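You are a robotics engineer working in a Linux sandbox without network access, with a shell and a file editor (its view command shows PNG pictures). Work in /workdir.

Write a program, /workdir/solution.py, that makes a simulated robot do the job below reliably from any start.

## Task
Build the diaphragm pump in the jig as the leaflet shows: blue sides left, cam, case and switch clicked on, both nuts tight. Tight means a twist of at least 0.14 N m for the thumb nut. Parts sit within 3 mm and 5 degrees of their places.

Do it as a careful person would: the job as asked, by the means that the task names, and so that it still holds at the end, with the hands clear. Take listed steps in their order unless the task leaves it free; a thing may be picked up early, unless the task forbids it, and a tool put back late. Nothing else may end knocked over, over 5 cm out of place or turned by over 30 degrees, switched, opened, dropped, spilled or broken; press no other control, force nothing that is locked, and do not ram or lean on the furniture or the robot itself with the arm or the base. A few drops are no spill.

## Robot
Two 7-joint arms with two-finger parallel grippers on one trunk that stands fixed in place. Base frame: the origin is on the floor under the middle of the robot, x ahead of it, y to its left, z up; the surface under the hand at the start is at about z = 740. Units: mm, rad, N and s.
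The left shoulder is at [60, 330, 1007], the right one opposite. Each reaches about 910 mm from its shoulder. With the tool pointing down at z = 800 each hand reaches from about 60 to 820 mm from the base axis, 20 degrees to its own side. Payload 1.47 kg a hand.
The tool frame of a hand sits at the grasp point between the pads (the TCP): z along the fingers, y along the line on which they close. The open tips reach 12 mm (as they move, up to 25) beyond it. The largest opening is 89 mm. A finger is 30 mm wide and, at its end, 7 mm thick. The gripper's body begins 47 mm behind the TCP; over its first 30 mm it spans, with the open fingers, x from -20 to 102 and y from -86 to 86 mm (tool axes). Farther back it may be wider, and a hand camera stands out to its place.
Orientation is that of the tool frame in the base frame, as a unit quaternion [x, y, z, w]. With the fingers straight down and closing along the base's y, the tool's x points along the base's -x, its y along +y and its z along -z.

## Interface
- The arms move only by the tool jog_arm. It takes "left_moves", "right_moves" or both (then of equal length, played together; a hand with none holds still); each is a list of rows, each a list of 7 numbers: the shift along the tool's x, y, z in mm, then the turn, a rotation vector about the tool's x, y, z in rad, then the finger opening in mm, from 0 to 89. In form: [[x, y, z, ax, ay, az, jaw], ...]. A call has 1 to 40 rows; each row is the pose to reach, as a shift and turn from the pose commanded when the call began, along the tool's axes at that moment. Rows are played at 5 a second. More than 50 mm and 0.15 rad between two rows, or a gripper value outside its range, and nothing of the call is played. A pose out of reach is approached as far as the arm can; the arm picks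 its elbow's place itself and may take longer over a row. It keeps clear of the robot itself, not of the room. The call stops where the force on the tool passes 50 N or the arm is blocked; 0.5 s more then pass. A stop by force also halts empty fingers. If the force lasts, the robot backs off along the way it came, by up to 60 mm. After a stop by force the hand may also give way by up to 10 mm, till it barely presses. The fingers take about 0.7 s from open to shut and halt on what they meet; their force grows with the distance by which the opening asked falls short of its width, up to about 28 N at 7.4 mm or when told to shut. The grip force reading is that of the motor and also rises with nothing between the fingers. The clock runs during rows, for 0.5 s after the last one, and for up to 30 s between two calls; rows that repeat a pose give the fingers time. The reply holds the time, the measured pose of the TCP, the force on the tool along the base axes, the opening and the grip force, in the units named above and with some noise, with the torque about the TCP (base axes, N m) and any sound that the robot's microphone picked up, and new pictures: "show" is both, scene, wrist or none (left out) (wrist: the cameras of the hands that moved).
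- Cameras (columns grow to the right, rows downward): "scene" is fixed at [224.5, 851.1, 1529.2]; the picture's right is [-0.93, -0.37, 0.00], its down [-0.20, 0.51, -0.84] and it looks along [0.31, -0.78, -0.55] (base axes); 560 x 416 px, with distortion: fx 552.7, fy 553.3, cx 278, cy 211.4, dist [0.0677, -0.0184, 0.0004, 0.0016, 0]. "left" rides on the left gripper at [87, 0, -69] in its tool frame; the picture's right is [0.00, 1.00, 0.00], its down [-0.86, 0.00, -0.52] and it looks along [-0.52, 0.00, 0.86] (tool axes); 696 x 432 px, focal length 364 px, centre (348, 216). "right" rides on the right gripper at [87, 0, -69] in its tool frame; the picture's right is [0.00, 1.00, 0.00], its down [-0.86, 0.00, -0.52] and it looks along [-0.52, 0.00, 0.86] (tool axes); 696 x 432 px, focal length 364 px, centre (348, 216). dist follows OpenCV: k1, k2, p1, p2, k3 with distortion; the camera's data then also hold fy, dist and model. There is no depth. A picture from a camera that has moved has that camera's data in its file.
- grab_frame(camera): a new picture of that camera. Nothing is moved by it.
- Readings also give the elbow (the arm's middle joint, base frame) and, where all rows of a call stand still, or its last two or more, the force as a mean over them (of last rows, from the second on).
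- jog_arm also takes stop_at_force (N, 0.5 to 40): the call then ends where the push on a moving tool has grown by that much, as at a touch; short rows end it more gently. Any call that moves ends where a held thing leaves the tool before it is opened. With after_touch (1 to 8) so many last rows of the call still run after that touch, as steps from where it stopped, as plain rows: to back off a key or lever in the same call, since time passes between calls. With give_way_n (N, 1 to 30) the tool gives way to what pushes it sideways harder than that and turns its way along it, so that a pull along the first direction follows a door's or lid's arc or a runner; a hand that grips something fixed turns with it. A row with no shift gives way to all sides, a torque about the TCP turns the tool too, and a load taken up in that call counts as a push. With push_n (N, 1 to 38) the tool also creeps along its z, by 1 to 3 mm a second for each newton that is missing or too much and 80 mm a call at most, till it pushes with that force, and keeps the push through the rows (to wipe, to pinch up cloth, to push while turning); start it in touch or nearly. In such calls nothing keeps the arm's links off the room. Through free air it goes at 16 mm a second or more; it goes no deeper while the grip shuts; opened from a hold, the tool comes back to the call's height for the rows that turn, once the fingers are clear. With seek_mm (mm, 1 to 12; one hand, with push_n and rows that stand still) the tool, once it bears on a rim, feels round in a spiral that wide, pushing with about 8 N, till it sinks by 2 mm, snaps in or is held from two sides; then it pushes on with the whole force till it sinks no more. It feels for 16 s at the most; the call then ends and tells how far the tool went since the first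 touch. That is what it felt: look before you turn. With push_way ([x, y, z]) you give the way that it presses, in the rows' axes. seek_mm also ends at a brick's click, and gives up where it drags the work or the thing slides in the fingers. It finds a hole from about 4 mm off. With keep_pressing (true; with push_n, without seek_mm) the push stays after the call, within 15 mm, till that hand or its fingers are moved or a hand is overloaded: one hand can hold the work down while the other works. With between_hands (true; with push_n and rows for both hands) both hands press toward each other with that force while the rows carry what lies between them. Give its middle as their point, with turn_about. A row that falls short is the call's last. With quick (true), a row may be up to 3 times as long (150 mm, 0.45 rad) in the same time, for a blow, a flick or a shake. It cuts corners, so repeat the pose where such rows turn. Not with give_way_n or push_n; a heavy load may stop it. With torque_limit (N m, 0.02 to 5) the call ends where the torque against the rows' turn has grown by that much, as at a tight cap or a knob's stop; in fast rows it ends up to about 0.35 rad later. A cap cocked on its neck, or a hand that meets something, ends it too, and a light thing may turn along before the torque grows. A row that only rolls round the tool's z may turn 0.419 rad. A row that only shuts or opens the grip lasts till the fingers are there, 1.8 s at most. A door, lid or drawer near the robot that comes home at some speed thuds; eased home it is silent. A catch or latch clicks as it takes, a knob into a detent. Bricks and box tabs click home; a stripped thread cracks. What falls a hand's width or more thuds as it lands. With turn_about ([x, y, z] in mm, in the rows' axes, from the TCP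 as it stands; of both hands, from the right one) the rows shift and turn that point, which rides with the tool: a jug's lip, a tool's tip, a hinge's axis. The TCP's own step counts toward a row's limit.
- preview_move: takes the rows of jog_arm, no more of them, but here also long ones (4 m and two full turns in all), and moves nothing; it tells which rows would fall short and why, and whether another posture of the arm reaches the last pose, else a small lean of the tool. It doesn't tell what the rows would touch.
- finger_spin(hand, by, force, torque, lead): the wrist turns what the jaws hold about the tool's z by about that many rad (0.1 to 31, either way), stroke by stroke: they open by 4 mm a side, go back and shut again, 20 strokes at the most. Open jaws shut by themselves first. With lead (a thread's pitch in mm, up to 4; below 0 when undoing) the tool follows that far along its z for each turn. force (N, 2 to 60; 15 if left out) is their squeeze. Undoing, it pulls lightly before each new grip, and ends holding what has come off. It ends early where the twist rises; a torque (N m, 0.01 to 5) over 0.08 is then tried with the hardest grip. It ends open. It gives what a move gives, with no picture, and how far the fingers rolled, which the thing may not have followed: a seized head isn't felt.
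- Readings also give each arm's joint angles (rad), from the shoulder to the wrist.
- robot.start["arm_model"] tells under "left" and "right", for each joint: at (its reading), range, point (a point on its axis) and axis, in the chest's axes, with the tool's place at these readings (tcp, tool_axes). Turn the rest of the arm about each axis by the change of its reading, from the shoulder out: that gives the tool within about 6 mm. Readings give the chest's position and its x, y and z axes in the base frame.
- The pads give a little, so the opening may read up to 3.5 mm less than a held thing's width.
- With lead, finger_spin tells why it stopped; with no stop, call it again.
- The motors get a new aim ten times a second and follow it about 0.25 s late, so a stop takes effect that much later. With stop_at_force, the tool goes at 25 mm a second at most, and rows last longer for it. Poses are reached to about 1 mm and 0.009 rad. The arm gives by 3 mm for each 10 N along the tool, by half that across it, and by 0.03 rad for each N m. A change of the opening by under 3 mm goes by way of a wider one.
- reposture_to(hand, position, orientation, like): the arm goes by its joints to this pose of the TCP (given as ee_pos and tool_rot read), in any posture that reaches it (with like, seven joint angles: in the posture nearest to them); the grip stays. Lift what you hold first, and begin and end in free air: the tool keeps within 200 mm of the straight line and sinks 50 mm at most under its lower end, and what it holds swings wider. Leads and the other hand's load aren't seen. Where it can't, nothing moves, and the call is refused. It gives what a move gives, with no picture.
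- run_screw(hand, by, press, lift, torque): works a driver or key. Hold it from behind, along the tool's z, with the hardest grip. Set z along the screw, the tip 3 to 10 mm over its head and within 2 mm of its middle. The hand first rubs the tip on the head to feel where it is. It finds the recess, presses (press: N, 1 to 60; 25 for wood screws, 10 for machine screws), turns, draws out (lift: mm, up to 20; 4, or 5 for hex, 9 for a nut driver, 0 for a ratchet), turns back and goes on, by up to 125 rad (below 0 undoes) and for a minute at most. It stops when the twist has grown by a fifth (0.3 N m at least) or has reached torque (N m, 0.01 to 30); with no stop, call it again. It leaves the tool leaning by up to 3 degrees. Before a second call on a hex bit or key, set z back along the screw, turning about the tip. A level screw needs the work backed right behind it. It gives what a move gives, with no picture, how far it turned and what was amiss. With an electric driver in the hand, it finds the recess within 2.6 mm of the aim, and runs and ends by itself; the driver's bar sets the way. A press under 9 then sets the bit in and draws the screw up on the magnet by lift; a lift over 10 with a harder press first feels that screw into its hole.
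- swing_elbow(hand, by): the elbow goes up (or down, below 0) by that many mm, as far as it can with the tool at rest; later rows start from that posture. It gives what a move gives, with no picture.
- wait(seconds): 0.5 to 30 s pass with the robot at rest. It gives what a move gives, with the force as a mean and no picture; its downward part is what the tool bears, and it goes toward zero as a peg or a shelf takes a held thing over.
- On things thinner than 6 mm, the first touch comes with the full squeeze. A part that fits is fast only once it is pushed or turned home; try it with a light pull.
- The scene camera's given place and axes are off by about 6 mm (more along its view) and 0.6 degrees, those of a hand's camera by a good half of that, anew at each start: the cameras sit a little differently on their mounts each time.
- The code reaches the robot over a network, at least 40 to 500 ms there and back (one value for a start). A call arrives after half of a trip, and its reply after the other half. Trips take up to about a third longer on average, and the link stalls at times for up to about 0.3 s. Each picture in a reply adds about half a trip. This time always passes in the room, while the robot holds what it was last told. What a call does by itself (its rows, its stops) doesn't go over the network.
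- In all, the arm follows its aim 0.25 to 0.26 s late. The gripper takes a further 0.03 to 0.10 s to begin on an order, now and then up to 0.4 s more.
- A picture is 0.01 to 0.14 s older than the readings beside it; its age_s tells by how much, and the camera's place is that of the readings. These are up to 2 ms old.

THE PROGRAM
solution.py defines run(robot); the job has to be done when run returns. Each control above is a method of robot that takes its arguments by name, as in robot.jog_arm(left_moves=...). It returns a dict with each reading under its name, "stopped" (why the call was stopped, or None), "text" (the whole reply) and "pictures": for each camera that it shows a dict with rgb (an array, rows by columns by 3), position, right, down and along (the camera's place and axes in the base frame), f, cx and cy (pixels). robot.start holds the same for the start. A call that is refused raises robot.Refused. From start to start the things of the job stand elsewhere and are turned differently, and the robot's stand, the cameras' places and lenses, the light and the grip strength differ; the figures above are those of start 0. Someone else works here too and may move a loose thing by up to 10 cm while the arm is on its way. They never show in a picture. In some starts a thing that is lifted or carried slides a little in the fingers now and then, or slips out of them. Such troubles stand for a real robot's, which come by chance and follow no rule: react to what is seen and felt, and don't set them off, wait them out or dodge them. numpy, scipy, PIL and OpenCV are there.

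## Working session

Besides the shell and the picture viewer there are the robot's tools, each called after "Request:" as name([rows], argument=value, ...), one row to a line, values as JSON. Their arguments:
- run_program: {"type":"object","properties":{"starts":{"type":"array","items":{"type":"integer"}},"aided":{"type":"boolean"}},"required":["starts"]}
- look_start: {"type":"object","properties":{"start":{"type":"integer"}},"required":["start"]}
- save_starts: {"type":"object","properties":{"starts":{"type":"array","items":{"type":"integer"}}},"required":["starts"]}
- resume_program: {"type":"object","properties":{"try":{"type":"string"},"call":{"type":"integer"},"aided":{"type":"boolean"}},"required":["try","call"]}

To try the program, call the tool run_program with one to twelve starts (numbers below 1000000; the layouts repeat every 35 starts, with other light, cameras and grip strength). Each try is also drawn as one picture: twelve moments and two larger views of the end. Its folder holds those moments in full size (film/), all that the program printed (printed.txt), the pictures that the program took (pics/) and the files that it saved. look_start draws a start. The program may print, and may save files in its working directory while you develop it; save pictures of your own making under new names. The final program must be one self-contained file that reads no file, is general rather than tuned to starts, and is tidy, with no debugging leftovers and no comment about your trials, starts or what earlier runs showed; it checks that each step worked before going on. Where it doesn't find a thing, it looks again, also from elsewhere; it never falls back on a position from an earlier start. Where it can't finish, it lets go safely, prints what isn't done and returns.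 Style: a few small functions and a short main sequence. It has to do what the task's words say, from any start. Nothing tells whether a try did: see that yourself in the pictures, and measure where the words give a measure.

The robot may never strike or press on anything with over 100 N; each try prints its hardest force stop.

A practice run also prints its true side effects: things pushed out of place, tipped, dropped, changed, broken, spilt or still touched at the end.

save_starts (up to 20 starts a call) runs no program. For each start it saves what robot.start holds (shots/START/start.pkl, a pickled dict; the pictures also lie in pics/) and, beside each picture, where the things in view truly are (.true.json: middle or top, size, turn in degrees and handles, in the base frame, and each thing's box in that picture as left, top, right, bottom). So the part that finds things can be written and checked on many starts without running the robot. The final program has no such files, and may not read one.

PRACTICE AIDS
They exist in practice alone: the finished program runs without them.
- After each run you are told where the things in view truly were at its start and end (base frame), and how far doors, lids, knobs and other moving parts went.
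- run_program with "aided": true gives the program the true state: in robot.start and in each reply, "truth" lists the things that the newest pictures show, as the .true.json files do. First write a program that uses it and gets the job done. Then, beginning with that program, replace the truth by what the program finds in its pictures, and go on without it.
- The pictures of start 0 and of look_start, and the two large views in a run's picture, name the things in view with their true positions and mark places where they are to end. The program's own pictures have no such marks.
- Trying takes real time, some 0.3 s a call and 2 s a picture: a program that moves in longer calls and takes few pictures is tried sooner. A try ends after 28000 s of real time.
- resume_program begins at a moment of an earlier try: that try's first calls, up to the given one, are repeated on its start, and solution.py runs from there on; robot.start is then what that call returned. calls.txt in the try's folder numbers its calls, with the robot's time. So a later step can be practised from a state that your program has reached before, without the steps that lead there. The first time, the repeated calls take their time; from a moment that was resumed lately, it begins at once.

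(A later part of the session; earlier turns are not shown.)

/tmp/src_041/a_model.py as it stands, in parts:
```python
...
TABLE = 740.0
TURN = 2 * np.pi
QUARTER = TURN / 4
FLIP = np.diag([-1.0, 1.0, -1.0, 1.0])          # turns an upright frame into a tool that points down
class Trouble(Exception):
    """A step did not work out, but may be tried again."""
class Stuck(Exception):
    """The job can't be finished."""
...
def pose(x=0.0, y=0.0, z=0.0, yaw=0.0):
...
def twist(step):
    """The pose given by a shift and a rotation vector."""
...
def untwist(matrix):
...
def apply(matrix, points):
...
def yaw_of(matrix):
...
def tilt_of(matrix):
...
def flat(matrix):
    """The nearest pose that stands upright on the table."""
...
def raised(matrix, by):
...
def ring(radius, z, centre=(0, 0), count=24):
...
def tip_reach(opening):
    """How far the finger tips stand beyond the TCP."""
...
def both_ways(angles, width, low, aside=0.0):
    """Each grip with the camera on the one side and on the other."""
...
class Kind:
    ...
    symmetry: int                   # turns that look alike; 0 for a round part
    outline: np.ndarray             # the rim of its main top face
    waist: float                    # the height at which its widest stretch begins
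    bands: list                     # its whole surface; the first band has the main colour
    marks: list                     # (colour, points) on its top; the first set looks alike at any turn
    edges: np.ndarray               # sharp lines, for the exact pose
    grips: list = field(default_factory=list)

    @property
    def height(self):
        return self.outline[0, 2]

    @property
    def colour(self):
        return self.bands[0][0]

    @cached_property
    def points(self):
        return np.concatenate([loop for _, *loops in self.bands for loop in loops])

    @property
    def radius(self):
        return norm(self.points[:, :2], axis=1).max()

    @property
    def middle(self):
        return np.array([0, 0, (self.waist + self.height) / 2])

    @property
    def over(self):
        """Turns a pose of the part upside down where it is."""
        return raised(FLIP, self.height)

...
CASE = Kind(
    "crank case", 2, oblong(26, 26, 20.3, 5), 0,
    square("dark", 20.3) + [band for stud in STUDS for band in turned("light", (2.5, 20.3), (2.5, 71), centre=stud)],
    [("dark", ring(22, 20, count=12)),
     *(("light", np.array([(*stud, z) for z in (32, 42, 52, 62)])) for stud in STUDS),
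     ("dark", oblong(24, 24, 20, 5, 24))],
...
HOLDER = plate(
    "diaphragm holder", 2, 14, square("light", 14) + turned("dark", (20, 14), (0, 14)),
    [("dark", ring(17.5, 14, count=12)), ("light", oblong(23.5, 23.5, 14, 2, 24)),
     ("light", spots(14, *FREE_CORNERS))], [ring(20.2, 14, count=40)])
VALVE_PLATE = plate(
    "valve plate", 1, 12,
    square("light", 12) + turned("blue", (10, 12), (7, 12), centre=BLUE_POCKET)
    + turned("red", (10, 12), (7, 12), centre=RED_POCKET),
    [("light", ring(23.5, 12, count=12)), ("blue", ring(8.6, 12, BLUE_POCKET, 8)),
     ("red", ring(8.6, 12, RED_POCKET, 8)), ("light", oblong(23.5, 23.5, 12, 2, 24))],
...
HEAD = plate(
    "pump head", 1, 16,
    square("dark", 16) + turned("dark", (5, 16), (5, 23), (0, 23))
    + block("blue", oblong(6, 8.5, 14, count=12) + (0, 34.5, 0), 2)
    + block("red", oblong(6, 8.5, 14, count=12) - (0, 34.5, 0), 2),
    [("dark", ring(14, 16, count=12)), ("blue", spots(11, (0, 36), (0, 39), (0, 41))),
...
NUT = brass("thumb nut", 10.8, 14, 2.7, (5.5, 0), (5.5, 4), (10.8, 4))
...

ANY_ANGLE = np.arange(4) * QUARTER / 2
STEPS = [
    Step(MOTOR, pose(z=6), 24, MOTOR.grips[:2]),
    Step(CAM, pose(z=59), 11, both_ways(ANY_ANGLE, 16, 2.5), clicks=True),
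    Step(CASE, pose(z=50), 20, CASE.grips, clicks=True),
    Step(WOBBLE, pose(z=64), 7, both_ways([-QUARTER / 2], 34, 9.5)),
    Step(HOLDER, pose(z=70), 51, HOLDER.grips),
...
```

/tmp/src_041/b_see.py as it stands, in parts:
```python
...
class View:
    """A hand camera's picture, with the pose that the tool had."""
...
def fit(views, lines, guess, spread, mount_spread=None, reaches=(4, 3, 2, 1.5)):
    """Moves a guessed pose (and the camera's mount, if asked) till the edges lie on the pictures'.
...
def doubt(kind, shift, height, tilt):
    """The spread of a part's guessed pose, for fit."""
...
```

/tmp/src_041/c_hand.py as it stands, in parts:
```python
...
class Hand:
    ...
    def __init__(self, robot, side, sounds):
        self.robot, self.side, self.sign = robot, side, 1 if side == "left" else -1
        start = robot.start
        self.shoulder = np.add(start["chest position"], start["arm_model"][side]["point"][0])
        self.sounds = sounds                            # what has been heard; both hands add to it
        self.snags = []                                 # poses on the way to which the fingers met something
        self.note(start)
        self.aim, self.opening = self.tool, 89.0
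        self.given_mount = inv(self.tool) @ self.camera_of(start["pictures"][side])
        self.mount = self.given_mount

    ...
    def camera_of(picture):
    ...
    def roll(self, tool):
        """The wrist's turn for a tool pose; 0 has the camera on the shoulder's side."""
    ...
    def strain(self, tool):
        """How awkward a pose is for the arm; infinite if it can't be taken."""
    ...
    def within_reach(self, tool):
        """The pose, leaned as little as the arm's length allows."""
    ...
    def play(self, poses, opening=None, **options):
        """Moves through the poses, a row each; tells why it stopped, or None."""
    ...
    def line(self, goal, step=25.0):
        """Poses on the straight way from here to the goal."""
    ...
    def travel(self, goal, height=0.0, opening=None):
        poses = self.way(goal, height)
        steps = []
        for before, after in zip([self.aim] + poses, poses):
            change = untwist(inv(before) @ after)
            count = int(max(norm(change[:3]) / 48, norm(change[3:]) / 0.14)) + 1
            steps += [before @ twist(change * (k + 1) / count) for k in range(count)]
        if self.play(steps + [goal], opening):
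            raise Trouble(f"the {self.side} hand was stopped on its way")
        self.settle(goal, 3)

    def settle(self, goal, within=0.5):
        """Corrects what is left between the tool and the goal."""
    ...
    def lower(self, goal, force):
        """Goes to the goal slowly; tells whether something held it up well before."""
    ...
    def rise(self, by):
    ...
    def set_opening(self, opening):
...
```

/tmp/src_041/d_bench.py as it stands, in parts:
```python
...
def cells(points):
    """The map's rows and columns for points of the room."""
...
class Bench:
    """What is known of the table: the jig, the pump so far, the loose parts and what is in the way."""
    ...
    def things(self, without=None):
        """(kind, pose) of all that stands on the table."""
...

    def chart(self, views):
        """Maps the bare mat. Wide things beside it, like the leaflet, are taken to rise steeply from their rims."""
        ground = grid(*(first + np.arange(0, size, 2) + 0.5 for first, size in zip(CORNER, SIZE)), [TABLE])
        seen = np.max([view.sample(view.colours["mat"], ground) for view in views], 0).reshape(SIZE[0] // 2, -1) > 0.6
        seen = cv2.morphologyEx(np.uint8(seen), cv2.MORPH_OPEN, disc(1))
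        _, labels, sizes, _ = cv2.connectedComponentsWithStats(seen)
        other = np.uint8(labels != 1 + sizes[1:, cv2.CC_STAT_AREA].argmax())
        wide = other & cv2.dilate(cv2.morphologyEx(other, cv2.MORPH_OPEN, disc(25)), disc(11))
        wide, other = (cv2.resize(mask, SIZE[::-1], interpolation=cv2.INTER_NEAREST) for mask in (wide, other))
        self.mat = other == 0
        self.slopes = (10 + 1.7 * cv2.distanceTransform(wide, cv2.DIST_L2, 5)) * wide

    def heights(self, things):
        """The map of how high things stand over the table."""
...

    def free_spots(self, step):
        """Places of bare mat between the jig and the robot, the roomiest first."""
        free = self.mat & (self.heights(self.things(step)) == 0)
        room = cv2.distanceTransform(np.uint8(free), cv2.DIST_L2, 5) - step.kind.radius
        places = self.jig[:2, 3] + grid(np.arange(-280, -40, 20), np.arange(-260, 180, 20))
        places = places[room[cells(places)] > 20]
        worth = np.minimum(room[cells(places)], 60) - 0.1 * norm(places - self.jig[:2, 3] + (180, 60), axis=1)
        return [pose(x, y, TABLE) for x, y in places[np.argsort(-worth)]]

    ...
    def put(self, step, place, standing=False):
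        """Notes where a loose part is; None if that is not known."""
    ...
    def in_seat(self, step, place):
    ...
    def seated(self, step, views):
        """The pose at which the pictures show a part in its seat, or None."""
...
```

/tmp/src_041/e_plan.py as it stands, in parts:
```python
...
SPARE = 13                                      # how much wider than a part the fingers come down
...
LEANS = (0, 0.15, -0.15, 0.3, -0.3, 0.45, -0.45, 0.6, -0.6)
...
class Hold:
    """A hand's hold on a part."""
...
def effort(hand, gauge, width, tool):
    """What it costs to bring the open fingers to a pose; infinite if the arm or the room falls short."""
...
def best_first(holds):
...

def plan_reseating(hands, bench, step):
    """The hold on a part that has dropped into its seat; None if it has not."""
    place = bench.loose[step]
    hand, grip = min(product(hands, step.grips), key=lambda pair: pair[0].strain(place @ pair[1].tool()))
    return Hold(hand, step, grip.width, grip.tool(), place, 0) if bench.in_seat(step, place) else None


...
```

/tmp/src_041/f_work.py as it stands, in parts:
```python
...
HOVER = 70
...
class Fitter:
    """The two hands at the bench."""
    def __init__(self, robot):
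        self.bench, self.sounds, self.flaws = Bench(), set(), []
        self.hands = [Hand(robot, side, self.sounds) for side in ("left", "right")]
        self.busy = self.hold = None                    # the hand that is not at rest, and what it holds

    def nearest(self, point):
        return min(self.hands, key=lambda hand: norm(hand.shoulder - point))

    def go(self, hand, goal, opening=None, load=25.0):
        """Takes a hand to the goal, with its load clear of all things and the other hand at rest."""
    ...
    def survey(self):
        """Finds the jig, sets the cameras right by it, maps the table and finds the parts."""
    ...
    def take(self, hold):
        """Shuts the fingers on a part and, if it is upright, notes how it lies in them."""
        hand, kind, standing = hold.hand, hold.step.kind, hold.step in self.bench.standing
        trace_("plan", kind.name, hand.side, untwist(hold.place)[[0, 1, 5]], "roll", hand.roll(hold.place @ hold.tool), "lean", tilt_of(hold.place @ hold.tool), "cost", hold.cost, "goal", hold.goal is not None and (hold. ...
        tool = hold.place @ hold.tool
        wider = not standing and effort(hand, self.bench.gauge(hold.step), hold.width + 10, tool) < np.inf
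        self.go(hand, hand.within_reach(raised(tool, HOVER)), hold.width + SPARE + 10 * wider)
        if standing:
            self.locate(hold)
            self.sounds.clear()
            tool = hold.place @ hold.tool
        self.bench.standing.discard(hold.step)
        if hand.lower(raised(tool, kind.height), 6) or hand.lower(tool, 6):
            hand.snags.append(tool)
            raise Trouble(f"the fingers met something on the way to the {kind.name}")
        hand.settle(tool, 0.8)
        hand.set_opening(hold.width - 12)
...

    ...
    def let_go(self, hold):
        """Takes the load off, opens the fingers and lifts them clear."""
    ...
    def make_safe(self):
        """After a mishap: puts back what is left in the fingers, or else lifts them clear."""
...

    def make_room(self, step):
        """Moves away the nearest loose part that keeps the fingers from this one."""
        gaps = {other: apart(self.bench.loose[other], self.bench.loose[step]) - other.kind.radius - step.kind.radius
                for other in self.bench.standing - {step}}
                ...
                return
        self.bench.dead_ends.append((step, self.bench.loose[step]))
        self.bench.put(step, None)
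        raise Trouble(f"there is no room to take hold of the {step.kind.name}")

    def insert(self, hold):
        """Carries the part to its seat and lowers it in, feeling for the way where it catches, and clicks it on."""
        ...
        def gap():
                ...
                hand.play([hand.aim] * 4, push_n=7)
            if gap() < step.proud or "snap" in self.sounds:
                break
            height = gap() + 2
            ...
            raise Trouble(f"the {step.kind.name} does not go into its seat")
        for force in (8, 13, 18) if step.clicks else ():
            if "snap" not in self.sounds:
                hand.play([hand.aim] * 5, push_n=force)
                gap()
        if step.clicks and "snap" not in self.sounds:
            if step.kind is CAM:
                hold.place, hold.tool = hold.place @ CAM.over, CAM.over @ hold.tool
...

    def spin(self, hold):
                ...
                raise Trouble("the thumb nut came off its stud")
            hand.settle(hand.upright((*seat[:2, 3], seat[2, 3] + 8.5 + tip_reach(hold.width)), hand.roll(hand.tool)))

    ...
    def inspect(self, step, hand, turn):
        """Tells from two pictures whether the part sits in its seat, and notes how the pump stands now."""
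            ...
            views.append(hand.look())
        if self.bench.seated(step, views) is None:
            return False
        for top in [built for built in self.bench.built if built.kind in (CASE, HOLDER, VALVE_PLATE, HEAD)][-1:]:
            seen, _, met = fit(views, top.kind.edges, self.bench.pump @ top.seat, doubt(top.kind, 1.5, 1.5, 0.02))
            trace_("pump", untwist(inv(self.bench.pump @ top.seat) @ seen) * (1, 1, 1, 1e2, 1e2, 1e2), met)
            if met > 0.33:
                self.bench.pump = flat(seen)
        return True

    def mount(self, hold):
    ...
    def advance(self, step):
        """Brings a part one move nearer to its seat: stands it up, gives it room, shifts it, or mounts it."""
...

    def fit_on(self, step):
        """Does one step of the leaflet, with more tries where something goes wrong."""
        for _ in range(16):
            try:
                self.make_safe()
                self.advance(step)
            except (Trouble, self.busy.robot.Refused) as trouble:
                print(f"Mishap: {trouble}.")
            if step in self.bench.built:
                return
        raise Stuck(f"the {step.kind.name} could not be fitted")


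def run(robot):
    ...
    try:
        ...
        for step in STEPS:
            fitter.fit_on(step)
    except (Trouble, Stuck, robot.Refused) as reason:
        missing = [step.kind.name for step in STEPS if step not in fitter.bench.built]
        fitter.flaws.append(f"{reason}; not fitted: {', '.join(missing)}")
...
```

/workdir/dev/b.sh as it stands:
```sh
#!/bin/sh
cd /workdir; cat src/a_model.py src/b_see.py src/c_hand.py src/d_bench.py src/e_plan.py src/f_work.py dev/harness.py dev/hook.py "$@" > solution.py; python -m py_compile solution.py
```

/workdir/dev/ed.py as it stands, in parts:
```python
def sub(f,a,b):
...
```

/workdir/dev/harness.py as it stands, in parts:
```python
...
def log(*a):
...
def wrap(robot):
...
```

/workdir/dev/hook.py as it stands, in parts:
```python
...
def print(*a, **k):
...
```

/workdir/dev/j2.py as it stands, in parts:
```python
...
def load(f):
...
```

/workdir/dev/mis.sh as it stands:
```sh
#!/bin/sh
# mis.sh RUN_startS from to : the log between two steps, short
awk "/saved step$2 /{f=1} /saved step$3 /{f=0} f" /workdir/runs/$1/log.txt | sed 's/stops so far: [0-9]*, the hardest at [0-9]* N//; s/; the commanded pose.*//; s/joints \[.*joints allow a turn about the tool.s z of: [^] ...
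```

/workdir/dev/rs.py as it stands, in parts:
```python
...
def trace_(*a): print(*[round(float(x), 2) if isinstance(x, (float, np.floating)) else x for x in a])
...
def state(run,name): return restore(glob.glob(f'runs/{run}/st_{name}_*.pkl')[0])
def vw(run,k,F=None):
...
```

```bash
cd /workdir && export OMP_NUM_THREADS=1 OPENBLAS_NUM_THREADS=1 && cat > /tmp/t3.py <<'E'
exec(open('/workdir/dev/rs.py').read())
import re
def pv(run,name,F):
    side=name.split('_')[1];h=[h for h in F.hands if h.side==side][0]
    p=json.load(open(f'runs/{run}/pics/{name}.json'));p['rgb']=cv2.imread(f'runs/{run}/pics/{name}.png')[...,::-1].copy()
    return View(p,h.camera_of(p)@inv(h.given_mount),h.mount,89)
def test(tag,B,views,k,truth=None):
    top=STEPS[8]
    s,_,m=fit(views,top.kind.edges,B.pump@top.seat,doubt(top.kind,1.5,1.5,0.02))
    lines=np.concatenate([st.kind.edges+((st.seat-top.seat)[:3,3],(0,0,0)) for st in STEPS[8:min(k,10)+1]])
    s2,_,m2=max((fit(views,lines,B.pump@top.seat@pose(yaw=a),doubt(top.kind,1.5,1.5,0.02),reaches=(8,6,4,3,2,1.5)) for a in (0,-0.06,-0.12)),key=itemgetter(2))
    f=lambda s:np.r_[s[:2,3],np.degrees(yaw_of(s))]
    print(tag,k,'old',f(s),round(m,2),'new',f(s2),round(m2,2),truth)
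F=state('043_start121','step9');B=F.bench
B.pump=pose(660.3,-24.8,740,0.035)
test('121',B,[pv('041_start121',n,F) for n in ('513_right','516_right')],9)
for run in [f'033_start{i}' for i in range(100,112)]+['043_start112']:
    log_=open(f'runs/{run}/log.txt').read()
    for k in (9,11):
        F=state(run,f'step{k}')
        seg=log_.split(f'saved step{k} ')[1].split('== done')[0]
        ks=[int(x) for x in re.findall(r'view (\d+) ',seg)][-2:]
        test(run[4:],F.bench,[vw(run,i,F) for i in ks],k)
E
python /tmp/t3.py
```

```text
121 9 old [660.49 -24.36  -0.85] 0.22 new [660.31 -26.18  -6.37] 0.4 None
start100 9 old [660.64  74.93  -2.28] 0.47 new [660.67  74.91  -2.11] 0.53 None
start100 11 old [660.43  74.92  -2.14] 0.48 new [660.38  75.17  -2.43] 0.55 None
start101 9 old [610.25 125.14  -2.14] 0.58 new [610.29 125.14  -1.94] 0.59 None
start101 11 old [610.13 125.74  -2.  ] 0.48 new [610.28 125.96  -2.21] 0.61 None
start102 9 old [610.59  25.01  -1.71] 0.44 new [610.43  25.08  -1.53] 0.5 None
start102 11 old [610.45  25.37  -2.09] 0.43 new [610.39  25.85  -1.95] 0.46 None
start103 9 old [610.15 -75.42  -3.14] 0.48 new [610.17 -75.43  -2.86] 0.52 None
start103 11 old [610.15 -74.92  -2.78] 0.43 new [610.26 -75.12  -2.88] 0.5 None
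start104 9 old [659.73 124.6   -1.54] 0.52 new [659.73 124.68  -2.01] 0.48 None
start104 11 old [659.82 124.83  -1.97] 0.36 new [659.81 124.94  -1.85] 0.44 None
start105 9 old [660.63 -24.33  -1.91] 0.46 new [660.62 -24.28  -1.34] 0.54 None
start105 11 old [660.55 -23.82  -2.38] 0.42 new [660.56 -23.85  -2.5 ] 0.49 None
start106 9 old [660.33 125.32  -2.53] 0.52 new [660.39 125.32  -2.37] 0.57 None
start106 11 old [660.14 125.39  -2.71] 0.44 new [660.15 125.47  -2.92] 0.53 None
start107 9 old [660.56  25.52  -2.22] 0.58 new [660.65  25.38  -1.69] 0.59 None
start107 11 old [660.62  25.79  -3.35] 0.42 new [660.63  25.77  -3.03] 0.5 None
start108 9 old [610.35  25.18  -1.8 ] 0.32 new [610.27  25.37  -1.28] 0.38 None
start108 11 old [610.13  25.72  -1.26] 0.32 new [610.21  25.5   -1.18] 0.41 None
start109 9 old [610.29  25.21  -2.62] 0.57 new [610.37  25.19  -2.24] 0.63 None
start109 11 old [610.14  25.63  -2.47] 0.41 new [610.2   25.43  -2.64] 0.54 None
start110 9 old [610.6  124.87  -2.43] 0.49 new [610.62 124.91  -2.39] 0.54 None
start110 11 old [610.35 124.93  -1.93] 0.42 new [610.32 125.13  -2.39] 0.46 None
start111 9 old [610.61 -24.75  -2.17] 0.35 new [610.56 -24.55  -1.67] 0.39 None
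start111 11 old [610.59 -24.04  -2.22] 0.27 new [610.67 -24.08  -1.97] 0.39 None
start112 9 old [660.47 125.72  -2.33] 0.55 new [660.56 125.7   -2.27] 0.64 None
start112 11 old [660.31 125.82  -3.31] 0.46 new [660.31 125.91  -3.42] 0.53 None
```

```bash
cd /workdir && cat > /tmp/ed2.py <<'E'
import sys; sys.path.insert(0,'/workdir/dev')
from ed import sub
A,B,C,D,E_,F='a_model.py b_see.py c_hand.py d_bench.py e_plan.py f_work.py'.split()
sub(A,"import re\n","import re\nfrom collections import Counter\n")
sub(C,"# what has been heard; both hands add to it","# how often each was heard; both hands add to it")
sub(C,"""            raise Trouble(f"the {self.side} hand was stopped on its way")
""","""            raise Trouble(f"a move was {self.reply['stopped']}")
""")
sub(D,'''    def chart(self, views):''','''    @property
    def lid(self):
        """The step that put the topmost square part on the pump, or None."""
        return next((step for step in self.built[::-1] if step.kind in (CASE, HOLDER, VALVE_PLATE, HEAD)), None)

    def follow_pump(self, views):
        """Notes how the pump stands in close pictures. Tightening a nut turns it clockwise."""
        lid, shown = self.lid, [step for step in self.built if step is self.lid or step.kind is NUT]
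        lines = np.concatenate([step.kind.edges + ((step.seat - lid.seat)[:3, 3], (0, 0, 0)) for step in shown])
        fits = [fit(views, lines, self.pump @ lid.seat @ pose(yaw=yaw), doubt(lid.kind, 1.5, 1.5, 0.02), reaches=reaches)
                for yaw, reaches in product((0, -0.06, -0.12), ((4, 3, 2, 1.5), (8, 6, 4, 3, 2, 1.5)))]
        seen, _, met = max(fits, key=itemgetter(2))
        trace_("pump", untwist(inv(self.jig @ lid.seat) @ seen) * (1, 1, 1, 1e2, 1e2, 1e2), met)
        if met > 0.3:
            self.pump = flat(seen)

    def chart(self, views):''')
sub(D,'''    def free_spots(self, step):
        """Places of bare mat between the jig and the robot, the roomiest first."""
        free = self.mat & (self.heights(self.things(step)) == 0)
        room = cv2.distanceTransform(np.uint8(free), cv2.DIST_L2, 5) - step.kind.radius
''','''    def room(self, step):
        """The map of how much bare mat a part would have around it."""
        free = self.mat & (self.heights(self.things(step)) == 0)
        return cv2.distanceTransform(np.uint8(free), cv2.DIST_L2, 5) - step.kind.radius

    def free_spots(self, step):
        """Places of bare mat between the jig and the robot, the roomiest first."""
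        room = self.room(step)
''')
sub(E_,'''def plan_reseating(hands, bench, step):
    """The hold on a part that has dropped into its seat; None if it has not."""
    place = bench.loose[step]
    hand, grip = min(product(hands, step.grips), key=lambda pair: pair[0].strain(place @ pair[1].tool()))
    return Hold(hand, step, grip.width, grip.tool(), place, 0) if bench.in_seat(step, place) else None
''','''def easiest_hold(hands, step, grips, place):
    hand, grip = min(product(hands, grips), key=lambda pair: pair[0].strain(place @ pair[1].tool()))
    return Hold(hand, step, grip.width, grip.tool(), place, 0)


def plan_reseating(hands, bench, step):
    """The hold on a part that has dropped into its seat; None if it has not."""
    place = bench.loose[step]
    return easiest_hold(hands, step, step.grips, place) if bench.in_seat(step, place) else None
''')
open('/workdir/src/e_plan.py','a').write('''

def plan_dragging(hands, bench, step):
    """The shut finger tips on top of a part that is hemmed in on the table, and the way out; or None."""
    place, gauge, room = bench.loose[step], bench.gauge(step), bench.room(step)
    points, holds = apply(place, step.kind.points), []
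    top = points[points[:, 2] > points[:, 2].max() - 1].mean(0)
    for shift in ring(30, 0, count=12) if points[:, 2].min() < TABLE + 12 else ():
        gains = np.diff(room[cells(np.linspace(top, top + shift, 4))])
        if gains.min() >= 0 and gains.sum() > 5:
            for hand, yaw, lean, aside in product(hands, np.arange(0, TURN, 0.2), LEANS, (-10, 0, 10)):
                tipped = twist([aside, 0, 0, lean, 0, 0]) @ pose(0, 7 * np.sign(lean), tip_reach(0))
                tool = pose(*top, yaw) @ tipped @ FLIP
                cost = sum(effort(hand, gauge, 0, raised(end, 15)) for end in (tool, pose(*shift) @ tool))
                holds.append(Hold(hand, step, 0, inv(place) @ tool, place, cost + 0.2 * abs(aside) - 0.5 * gains.sum(),
                                  goal=pose(*shift) @ place))
    return next(iter(best_first(holds)), None)
''')
sub(F,"Bench(), set(), []","Bench(), Counter(), []")
sub(F,'''    def nearest(self, point):''','''    @property
    def clicks(self):
        """The clicks heard in this step, less the pops of parts that came off again."""
        return self.sounds["snap"] - self.sounds["pop"]

    def nearest(self, point):''')
sub(F,"            self.sounds.clear()\n","")
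sub(F,'''    def make_room(self, step):
        """Moves away the nearest loose part that keeps the fingers from this one."""
''','''    def drag(self, hold):
        """Draws a part along the table under the shut finger tips."""
        hand, tool = hold.hand, hold.place @ hold.tool
        trace_("drag", hand.side, hold.place[:3, 3], hold.goal[:3, 3], hand.roll(tool), tilt_of(tool), tool[:3, 3])
        self.bench.put(hold.step, hold.goal)
        self.go(hand, hand.within_reach(raised(tool, 30)), 1)
        hand.lower(raised(tool, -4), 2)
        if abs(hand.tool[2, 3] - tool[2, 3]) < 3:
            hand.aim = raised(hand.tool, -0.7)
            hand.play(hand.line(hold.goal @ inv(hold.place) @ hand.aim, 3), stop_at_force=10)
        hand.rise(HOVER)

    def make_room(self, step):
        """Moves away the nearest loose part that keeps the fingers from this one, or else draws this one out."""
''')
sub(F,'''        self.bench.dead_ends.append((step, self.bench.loose[step]))
        self.bench.put(step, None)
        raise Trouble(f"there is no room to take hold of the {step.kind.name}")
''','''        hold = plan_dragging(self.hands, self.bench, step)
        if hold is None:
            self.bench.dead_ends.append((step, self.bench.loose[step]))
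            self.bench.put(step, None)
            raise Trouble(f"there is no room to take hold of the {step.kind.name}")
        self.drag(hold)

    def press(self, hand, step):
        """Pushes down, harder and harder, while a click is wanting."""
        for force in (8, 13, 18):
            if self.clicks < step.clicks:
                hand.play([hand.aim] * 5, push_n=force)
''')
sub(F,'''            if gap() < step.proud or "snap" in self.sounds:
''','''            if gap() < step.proud or step.clicks and self.clicks > 0:
''')
sub(F,'''        for force in (8, 13, 18) if step.clicks else ():
            if "snap" not in self.sounds:
                hand.play([hand.aim] * 5, push_n=force)
                gap()
        if step.clicks and "snap" not in self.sounds:
''','''        if step.clicks:
            self.press(hand, step)
        if step.clicks and not self.sounds["snap"]:
''')
sub(F,"seat[2, 3] + 8.5 + tip_reach","seat[2, 3] + 10 + tip_reach")
sub(F,'''        if self.bench.seated(step, views) is None:
            return False
        for top in [built for built in self.bench.built if built.kind in (CASE, HOLDER, VALVE_PLATE, HEAD)][-1:]:
            seen, _, met = fit(views, top.kind.edges, self.bench.pump @ top.seat, doubt(top.kind, 1.5, 1.5, 0.02))
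            trace_("pump", untwist(inv(self.bench.pump @ top.seat) @ seen) * (1, 1, 1, 1e2, 1e2, 1e2), met)
            if met > 0.33:
                self.bench.pump = flat(seen)
        return True
''','''        seated = self.bench.seated(step, views) is not None
        if self.bench.lid is not None and (seated or self.bench.lid is not step):
            self.bench.follow_pump(views)
        return seated
''')
sub(F,'''        if "snap" not in self.sounds:
            self.insert(hold)
''','''        if not (step.clicks and self.clicks > 0):
            self.insert(hold)
''')
sub(F,'''    def fit_on(self, step):
        """Does one step of the leaflet, with more tries where something goes wrong."""
        for _ in range(16):
            try:
                self.make_safe()
                self.advance(step)
            except (Trouble, self.busy.robot.Refused) as trouble:
                print(f"Mishap: {trouble}.")
            if step in self.bench.built:
                return
        raise Stuck(f"the {step.kind.name} could not be fitted")
''','''    def true_up(self, step):
        """Takes the pump by its free corners, turns it to the middle of its play and clicks on what has popped off."""
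        bench = self.bench
        hold = easiest_hold(self.hands, bench.lid, CORNER_GRIPS, bench.pump @ bench.lid.seat)
        hand, tool = hold.hand, hold.place @ hold.tool
        self.go(hand, hand.within_reach(raised(tool, HOVER)), hold.width + SPARE)
        if hand.lower(tool, 6):
            raise Trouble("the fingers met something on the way to the pump's corners")
        hand.settle(tool)
        hand.set_opening(hold.width - 12)
        bench.pump = pose(*bench.pump[:3, 3], yaw_of(bench.jig))
        hand.play([bench.pump @ bench.lid.seat @ hold.tool] * 3)
        trace_("true up", hand.width, hand.reply[hand.side + "_force"], hand.reply[hand.side + "_wrist_torque"])
        self.press(hand, step)
        self.let_go(hold)
        self.inspect(bench.lid, hand, 0)

    def attempt(self, action, step):
        try:
            self.make_safe()
            action(step)
        except (Trouble, self.busy.robot.Refused) as trouble:
            print(f"Mishap: {trouble}.")

    def fit_on(self, step):
        """Does one step of the leaflet, with more tries where something goes wrong."""
        self.sounds.clear()
        for _ in range(16):
            self.attempt(self.advance, step)
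            if step in self.bench.built:
                return
        raise Stuck(f"the {step.kind.name} could not be fitted")

    def check_pump(self, step):
        """Makes sure after a step that the clicks still hold and, after the last, that the pump stands straight."""
        for allowed in (0.02, 0.05, 0.08):
            askew = step is STEPS[-1] and abs(yaw_of(inv(self.bench.jig) @ self.bench.pump)) > allowed
            if not askew and self.clicks >= step.clicks:
                return
            if self.bench.lid is not None:
                self.attempt(self.true_up, step)
        self.flaws.append("the pump stands askew" if askew else "a part has popped out of its click")
''')
sub(F,"            fitter.fit_on(step)\n","            fitter.fit_on(step)\n            fitter.check_pump(step)\n")
sub(A,"ANY_ANGLE = np.arange(4) * QUARTER / 2\n","ANY_ANGLE = np.arange(4) * QUARTER / 2\nCORNER_GRIPS = both_ways([-QUARTER / 2], 69, 3)\n")
E
python /tmp/ed2.py; sed -i "s/trace_(\"gap\", untwist(inv(seat) @ hand.tool @ inv(hold.tool)), self.sounds)/trace_(\"gap\", untwist(inv(seat) @ hand.tool @ inv(hold.tool)), self.clicks)/" src/f_work.py
cat > dev/x_resume2.py <<'E'

# ---- dev only: go on from a moment of a run without saved states
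import glob, json, os
def rebuild(robot, name, k, side):
    start = pickle.load(open('/workdir/shots/1/start.pkl', 'rb'))
    r = robot.wait(seconds=0.5)
    robot.start = {**start, **r, 'pictures': {s: robot.grab_frame(camera=s)['pictures'][s] for s in ('left', 'right')}}
    F = Fitter(robot)
    files = iter(f for f in sorted(glob.glob(f'/workdir/runs/{name}/pics/*.json'), key=lambda f: int(os.path.basename(f).split('_')[0])) if '/000_' not in f)
    def look_at(hand, *a):
        f = next(files); p = json.load(open(f)); p['rgb'] = cv2.imread(f[:-4] + 'png')[..., ::-1].copy()
        assert hand.side in f
        return View(p, hand.camera_of(p) @ inv(hand.given_mount), hand.mount, 89)
    F.look_at = look_at; F.survey(); del F.look_at
    for st in STEPS[:k]:
        del F.bench.loose[st]; F.bench.built.append(st); F.bench.standing.discard(st)
    F.busy = F.hands[side]
    return F
def run(robot):
    name, k, side, n, prep = CASES[min(CASES, key=lambda t: abs(t - robot.start['time_s']))]
    try:
        F = rebuild(wrap(robot), name, k, side)
        prep(F)
        for step in STEPS[k:k + n]: F.fit_on(step); F.check_pump(step)
        print(F.flaws)
    except Exception:
        log(traceback.format_exc()); raise
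def _popped(F):
    F.sounds['pop'] += 1
    F.bench.pump = F.bench.jig @ pose(yaw=0.035)
    F.inspect(STEPS[9], F.busy, 0); F.check_pump(STEPS[9])
E
sed -n '150,156p' runs/041_start118/calls.txt; ls shots | head -3
```

```text
150 325.3 s grab_frame
151 328.3 s jog_arm
152 329.4 s jog_arm
153 338.2 s jog_arm
154 339.2 s jog_arm
155 340.4 s wait
156 340.6 s grab_frame
0
1
10
```

```bash
cd /workdir && cat >> dev/x_resume2.py <<'E'
CASES = {329.4: ('041_start118', 1, 0, 1, lambda F: F.bench.put(STEPS[1], None)), 1010.2: ('041_start121', 10, 1, 2, _popped)}
E
sh dev/b.sh dev/x_resume2.py
```

```text
(no output)
```

Request:
resume_program(try="041_start118", call=152, aided=true)

```text
start 118: the program ran to its end; ended at 1287 s after 364 calls; force stops 0; side effects: none; picture: runs/044_start118/film.png
truly, at the start (base frame, mm): large motor middle [507.0, 125.0, 772.0], turned -107.0 degrees; wobble plate middle [614.0, 122.0, 748.0], turned -138.0 degrees; diaphragm holder middle [478.0, -132.0, 747.0], turned 77.0 degrees; valve plate middle [718.0, -204.0, 746.0], turned -162.0 degrees; blue inlet valve middle [545.0, -49.0, 748.0], turned -146.0 degrees; red outlet valve middle [528.0, -197.0, 748.0], turned 110.0 degrees; pump head middle [813.0, -261.0, 751.0], turned -119.0 degrees; brass cam middle [791.0, 24.0, 745.0], turned -36.0 degrees; crank case middle [610.0, 205.0, 775.0], turned 25.0 degrees; thumb nut middle [582.0, -118.0, 747.0], turned -5.0 degrees; thumb nut middle [652.0, -100.0, 747.0], turned -175.0 degrees; pressure switch middle [515.0, -264.0, 753.0], turned 92.0 degrees; piped intake weight middle [707.0, 314.0, 757.0], turned 90.0 degrees; short intake tube middle [712.0, 365.0, 760.0]
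truly, at the end (base frame, mm): large motor middle [660.0, 25.0, 778.0], turned -91.0 degrees; wobble plate middle [614.0, 122.0, 748.0], turned -138.0 degrees; diaphragm holder middle [478.0, -132.0, 747.0], turned 77.0 degrees; valve plate middle [718.0, -204.0, 746.0], turned -162.0 degrees; blue inlet valve middle [545.0, -49.0, 748.0], turned -146.0 degrees; red outlet valve middle [528.0, -197.0, 748.0], turned 110.0 degrees; pump head middle [813.0, -261.0, 751.0], turned -119.0 degrees; brass cam middle [660.0, 25.0, 805.0], turned 77.0 degrees; crank case middle [610.0, 205.0, 775.0], turned 25.0 degrees; thumb nut middle [582.0, -118.0, 747.0], turned -5.0 degrees; thumb nut middle [652.0, -100.0, 747.0], turned -175.0 degrees; pressure switch middle [515.0, -264.0, 753.0], turned 92.0 degrees; pump leaflet middle [937.0, 24.0, 873.0], turned -89.0 degrees; piped intake weight middle [707.0, 314.0, 757.0], turned 90.0 degrees; leaded lamp plate middle [767.0, 355.0, 770.0], turned -90.0 degrees; short intake tube middle [712.0, 365.0, 760.0]
Mishap: the cam did not click on.
Mishap: a move was stopped in row 13 (left hand): the held thing left the tool; the commanded pose is now the measured one.
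Mishap: a move was stopped in row 10 (left hand): the held thing left the tool; the commanded pose is now the measured one.
Mishap: the fingers missed the cam.
[]
```

```bash
cd /workdir; ls; ls src dev; wc -l src/*; cat dev/final.sh dev/b.sh; sh dev/mis.sh 044_start118 1 2 | cut -c1-220 | head -150
```

```text
__pycache__
dev
pics
runs
shots
solution.py
src
start0
view
dev:
b.sh
base.py
c1.py
cal7.pkl
calset.py
drops.py
ed.py
edge.py
ends.py
est.py
fallen_eval.py
final.sh
harness.py
he0_left.pkl
he0_right.pkl
hook.py
j1.py
j2.py
lg.sh
lib.py
logv.py
mis.sh
mont.py
motorset.py
mv.py
nuts.py
pp.py
rs.py
sm.sh
t1.py
t2.py
t3.py
t4.py
t5.py
t6.py
t7.py
t8.py
t9.py
v1.py
v2.py
v3.py
v4.py
v5.py
v6.py
vc.py
x0.py
x1.py
x_cam.py
x_drop.py
x_flip.py
x_lean.py
x_nut.py
x_probe.py
x_resume.py
x_resume2.py
x_right.py
x_seat.py
x_slip.py
xlib.py

src:
a_model.py
b_see.py
c_hand.py
d_bench.py
e_plan.py
f_work.py
  334 src/a_model.py
  276 src/b_see.py
  187 src/c_hand.py
  217 src/d_bench.py
  158 src/e_plan.py
  412 src/f_work.py
 1584 total
#!/bin/sh
cd /workdir; cat src/a_model.py src/b_see.py src/c_hand.py src/d_bench.py src/e_plan.py src/f_work.py | grep -v '^ *trace_(' > solution.py; python -m py_compile solution.py; md5sum solution.py; wc -l solution.py
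#!/bin/sh
cd /workdir; cat src/a_model.py src/b_see.py src/c_hand.py src/d_bench.py src/e_plan.py src/f_work.py dev/harness.py dev/hook.py "$@" > solution.py; python -m py_compile solution.py
== saved step1 at call 3
[17] inspect [ 0.55  0.53 -0.47 -0.22  0.38  0.  ] 0.21
[23] blot [832.  54. 740.] 0.56
[35] study upright [832.52  54.07 740.    -0.    -0.     0.  ] 0.2
[35] blot [832.  54. 740.] 0.61
[35] study fallen [837.7   51.77 748.13] [-0.89  0.46 -0.01] 0.72 False
[35] drag left [837.7   51.77 748.13] [808.72  59.54 748.13] 1.95 0.6 [824.78  54.42 779.93]
   #37 t451 jog_arm left {'stop_at_force': 2} pos [824.2  53.6 777.6] F [-0.1  0.9 -0.2] T [0.   0.01 0.01] w 0.0 g 23.0 | stopped in row 10 (left hand): the force on the tool changed by as 
   #38 t454 jog_arm left {'stop_at_force': 10} pos [794.9  62.5 776.4] F [ 0.5 -0.9  1.3] T [0.04 0.   0.05] w 0.0 g 23.0 | 
[53] study upright [831.97  54.55 739.97   0.    -0.    -0.  ] 0.23
[53] blot [832.  54. 740.] 0.62
[53] study fallen [838.36  51.82 748.05] [-0.92  0.38 -0.  ] 0.7 False
[53] drag left [838.36  51.82 748.05] [809.38  59.59 748.05] 1.95 0.6 [825.14  53.65 780.06]
   #55 t501 jog_arm left {'stop_at_force': 2} pos [824.   53.8 777.7] F [-0.2  0.2  0.5] T [-0.01 -0.02 -0.03] w 0.0 g 20.6 | stopped in row 10 (left hand): the force on the tool changed by 
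   #56 t504 jog_arm left {'stop_at_force': 10} pos [795.6  62.  777.9] F [ 0.  -0.3 -0.3] T [ 0.03  0.02 -0.01] w 0.0 g 20.2 | 
[70] study upright [832.21  55.04 739.99   0.     0.     0.  ] 0.19
[70] blot [832.  54. 740.] 0.62
[70] study fallen [838.09  51.54 747.99] [-0.9   0.44  0.01] 0.72 False
[70] drag left [838.09  51.54 747.99] [809.12  59.31 747.99] 1.95 0.6 [825.41  54.33 779.87]
   #72 t550 jog_arm left {'stop_at_force': 2} pos [825.   54.6 777.5] F [ 1.3 -0.5  1.1] T [-0.01 -0.04 -0.02] w 0.0 g 22.8 | stopped in row 10 (left hand): the force on the tool changed by 
   #73 t552 jog_arm left {'stop_at_force': 10} pos [795.8  62.8 777.5] F [-0.8  0.4 -0.8] T [-0.01  0.02  0.02] w 0.0 g 22.3 | 
   TRUTH {'name': 'brass cam', 'centre': [832.0, 54.0, 747.0], 'size': [16.0, 16.0, 11.0], 'yaw': -115.0, 'tilt': 90, 'foot_top_z': [737.0, 758.0]}
[87] study upright [830.61  54.67 740.02   0.    -0.    -0.  ] 0.17
[87] blot [832.  54. 740.] 0.62
[87] study fallen [838.19  51.58 748.04] [-0.9   0.43 -0.  ] 0.72 False
[87] drag left [838.19  51.58 748.04] [809.21  59.34 748.04] 1.95 0.6 [825.36  54.27 779.87]
   #89 t599 jog_arm left {'stop_at_force': 2} pos [825.3  54.8 777.5] F [-0.2  0.6  0.2] T [-0.02 -0.02 -0.01] w 0.1 g 19.2 | stopped in row 10 (left hand): the force on the tool changed by 
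   #90 t601 jog_arm left {'stop_at_force': 10} pos [795.8  62.1 777.3] F [-0.9  0.9  0. ] T [-0.05  0.01  0.  ] w 0.1 g 19.2 | 
[104] study upright [831.61  54.07 740.02   0.     0.    -0.  ] 0.18
[104] blot [832.  54. 740.] 0.62
[104] study fallen [837.75  51.5  748.14] [-0.87  0.49 -0.02] 0.72 False
[104] drag left [837.75  51.5  748.14] [808.77  59.26 748.14] 1.95 0.6 [824.82  54.15 779.93]
   #106 t648 jog_arm left {'stop_at_force': 2} pos [824.2  54.2 777.6] F [1. 0. 1.] T [-0.04 -0.01 -0.01] w 0.0 g 22.9 | stopped in row 10 (left hand): the force on the tool changed by as mu
   #107 t651 jog_arm left {'stop_at_force': 10} pos [795.8  61.8 778.1] F [ 0.4  0.2 -0.3] T [-0.01  0.    0.  ] w 0.0 g 22.2 | 
[121] study upright [831.83  54.33 739.99  -0.     0.    -0.  ] 0.22
[121] blot [832.  54. 740.] 0.61
[121] study fallen [838.24  51.84 748.05] [-0.88  0.47 -0.  ] 0.7 False
[121] drag left [838.24  51.84 748.05] [809.26  59.6  748.05] 1.95 0.6 [824.91  53.53 779.87]
   #123 t696 jog_arm left {'stop_at_force': 2} pos [824.7  53.  777.4] F [0.9 0.6 1. ] T [ 0.    0.01 -0.03] w 0.0 g 22.9 | stopped in row 10 (left hand): the force on the tool changed by as
   #124 t699 jog_arm left {'stop_at_force': 10} pos [795.8  61.7 778. ] F [0.6 1.1 0.3] T [ 0.01 -0.02 -0.03] w 0.0 g 22.7 | 
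[138] study upright [833.42  53.73 739.96  -0.    -0.     0.  ] 0.23
[138] blot [832.  54. 740.] 0.63
[138] study fallen [837.9   51.79 748.68] [-0.89  0.45 -0.07] 0.74 False
[138] drag left [837.9   51.79 748.68] [808.92  59.56 748.68] 1.15 0.6 [821.61  52.52 780.38]
   #141 t748 jog_arm left {'stop_at_force': 2} pos [820.9  51.9 777.4] F [0.  0.8 0.7] T [-0.04  0.01  0.01] w 0.0 g 21.5 | 
   #142 t750 jog_arm left {'stop_at_force': 10} pos [791.7  60.3 776.5] F [-0.1  0.1  0. ] T [ 0.01 -0.01  0.03] w 0.0 g 21.3 | 
[156] study upright [828.86  55.15 740.04  -0.    -0.    -0.  ] 0.2
[156] blot [828.  56. 740.] 0.64
[156] study fallen [830.27  60.74 747.94] [-0.54 -0.84  0.07] 0.67 False
[156] drag left [830.27  60.74 747.94] [809.06  81.95 747.94] 1.75 0.6 [818.44  56.51 780.38]
   #158 t794 jog_arm left {'stop_at_force': 2} pos [819.9  55.6 780.3] F [-0.1  0.2  1.1] T [0.01 0.   0.  ] w 0.0 g 20.5 | stopped in row 10 (left hand): the force on the tool changed by as
   #159 t797 jog_arm left {'stop_at_force': 10} pos [798.   78.7 779. ] F [-0.6  0.8  0.6] T [-0.03  0.01  0.01] w 0.0 g 20.3 | 
   TRUTH {'name': 'brass cam', 'centre': [820.0, 58.0, 746.0], 'size': [16.0, 16.0, 11.0], 'yaw': -176.0, 'tilt': 180, 'foot_top_z': [740.0, 751.0]}
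[173] study upright [820.22  58.34 740.21   0.    -0.     0.  ] 0.61
[173] plan cam left [820.22  58.34  -3.14] roll 3.49 lean 0.6 cost 7.22 goal (array([459.77, -35.29, 740.  ]), np.float64(1.0))
[176] hover [ 0.03 -0.14  0.   -0.    0.   -0.  ] [0.79, 0.81]
[184] taken [-0.25 -0.75 -0.   -0.    0.   -0.  ] 0.67 16.1
   #186 t854 jog_arm left {'stop_at_force': 3} pos [452.9 -32.5 772. ] F [-0.2 -0.2 -0.2] T [-0.01  0.02  0.01] w 16.1 g 27.7 | stopped in row 7 (left hand): the force on the tool changed by
[189] plan cam left [459.77 -35.29  -0.  ] roll 1.52 lean 0.0 cost 0.76 goal False
   TRUTH {'name': 'brass cam', 'centre': [460.0, -35.0, 746.0], 'size': [16.0, 16.0, 11.0], 'yaw': 162.0, 'tilt': 180, 'foot_top_z': [740.0, 751.0]}
[192] hover [ 0.44  0.04  0.01  0.   -0.   -0.  ] [0.81, 0.73]
[197] taken [ 0.66  0.21  0.07  0.   -0.    0.  ] 0.63 14.8
   TRUTH {'name': 'brass cam', 'centre': [660.0, 24.0, 821.0], 'size': [16.0, 16.0, 11.0], 'yaw': 159.0, 'tilt': 180, 'foot_top_z': [815.0, 826.0]}
[200] carried 0 0.98 14.8
   #205 t890 jog_arm left {'stop_at_force': 4} pos [660.1  24.6 827.1] F [-0.3 -0.5  0.5] T [-0.01  0.    0.01] w 14.8 g 27.3 | stopped in row 5 (left hand): the force on the tool changed by
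   #206 t891 jog_arm left {'push_n': 8} pos [660.7  24.5 826.9] F [-2.1  2.5  7.7] T [ 0.1   0.09 -0.01] w 14.8 g 28.4 | 
   #207 t893 jog_arm left {'push_n': 13} pos [660.7  24.4 826.9] F [-4.2  2.3 13.3] T [0.07 0.11 0.01] w 14.8 g 27.9 | 
   #208 t895 jog_arm left {'push_n': 18} pos [660.7  24.7 823.5] F [-4.1  3.4 15.5] T [0.08 0.14 0.01] w 14.8 g 28.0 | 
PRINT Mishap: the cam did not click on.
   #209 t898 jog_arm left {} pos [455.1 -34.5 825.1] F [-0.2  0.3 -3.7] T [-0.04  0.01  0.02] w 3.4 g 0.0 | stopped in row 13 (left hand): the held thing left the tool
TRAVEL FAILED left goal [459.68 -35.27 788.14] roll 1.5178332883398418 tilt 0.004763614635645085 at [455.1 -34.5 825.1] 1.519933749120339 0.014557342562885314  stopped in row 13 (left hand):
PRINT Mishap: a move was stopped in row 13 (left hand): the held thing left the tool
   TRUTH {'name': 'brass cam', 'centre': [559.0, 18.0, 746.0], 'size': [16.0, 16.0, 11.0], 'yaw': 162.0, 'tilt': 180, 'foot_top_z': [740.0, 751.0]}
[217] blot [560.  18. 740.] 0.59
[232] study upright [559.02  18.29 740.     0.    -0.     0.  ] 0.69
[232] plan cam left [559.02  18.29   0.2 ] roll 1.54 lean 0.0 cost 0.79 goal False
[235] hover [ 0.08 -0.06  0.01  0.   -0.   -0.  ] [0.94, 0.9]
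[241] taken [ 0.    0.71  0.11  0.   -0.   -0.  ] 0.69 14.7
   #242 t980 jog_arm left {} pos [657.2  23.5 843.3] F [-0.2 -0.7  0. ] T [ 0.   -0.01 -0.01] w 3.6 g 0.0 | stopped in row 10 (left hand): the held thing left the tool
TRAVEL FAILED left goal [659.49  24.46 842.69] roll 1.2576398195514158 tilt 0.009039511642860149 at [657.2  23.5 843.3] 1.2597949314288557 0.017083620413785798  stopped in row 10 (left hand)
PRINT Mishap: a move was stopped in row 10 (left hand): the held thing left the tool
   TRUTH {'name': 'brass cam', 'centre': [567.0, 35.0, 747.0], 'size': [16.0, 16.0, 11.0], 'yaw': 148.0, 'tilt': 90, 'foot_top_z': [737.0, 758.0]}
[255] inspect [0.59 1.09 0.22 1.04 0.56 0.  ] 0.23
[255] study upright [568.18  33.01 739.99   0.    -0.    -0.  ] 0.25
[261] blot [568.  36. 740.] 0.55
[273] study upright [567.49  35.65 740.08  -0.    -0.    -0.  ] 0.22
[273] blot [568.  36. 740.] 0.62
[273] study fallen [564.01  30.62 747.99] [0.54 0.84 0.  ] 0.59 False
[273] plan cam right [564.01  30.62   1.85] roll 2.77 lean 0.0 cost 6.64 goal (array([477.32,   4.3 , 743.61]), np.float64(0.89))
PRINT Mishap: the fingers missed the cam.
   TRUTH {'name': 'brass cam', 'centre': [533.0, 127.0, 747.0], 'size': [16.0, 16.0, 11.0], 'yaw': -178.0, 'tilt': 90, 'foot_top_z': [737.0, 758.0]}
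[296] study upright [532.81 127.96 740.     0.    -0.     0.  ] 0.23
[302] blot [532. 128. 740.] 0.59
[302] blot [666. -98. 740.] 0.09
[314] study upright [532.75 127.62 740.04   0.     0.     0.  ] 0.24
[314] blot [532. 128. 740.] 0.62
[314] study fallen [532.4  121.36 748.02] [ 0.16  0.99 -0.01] 0.58 False
[314] plan cam right [532.4  121.36   2.12] roll 2.51 lean 0.0 cost 6.78 goal (array([477.28,   4.29, 743.65]), np.float64(0.89))
   #322 t1200 jog_arm right {'stop_at_force': 3} pos [464.6   4.2 768.4] F [-0.3  0.1  0.8] T [0.01 0.   0.02] w 14.8 g 28.1 | stopped in row 7 (right hand): the force on the tool changed by
[339] study upright [474.51   5.56 740.03  -0.    -0.    -0.  ] 0.56
[339] plan cam left [474.51   5.56  -0.  ] roll 1.45 lean 0.0 cost 0.76 goal False
[343] hover [-0.06 -0.    0.02  0.   -0.   -0.  ] [0.85, 0.75]
[348] taken [ 0.27 -0.06  0.08  0.   -0.    0.  ] 0.66 15.6
[351] carried 0 0.98 15.6
   #356 t1274 jog_arm left {'stop_at_force': 4} pos [660.5  25.4 827.2] F [0.3 1.  2.9] T [-0.01 -0.03  0.  ] w 15.6 g 27.7 | heard: snap
[364] inspect [ 0.55 -0.03  1.2  -2.32 -1.45  0.  ] 0.65
== done cam, cpu 76
PRINT []
```

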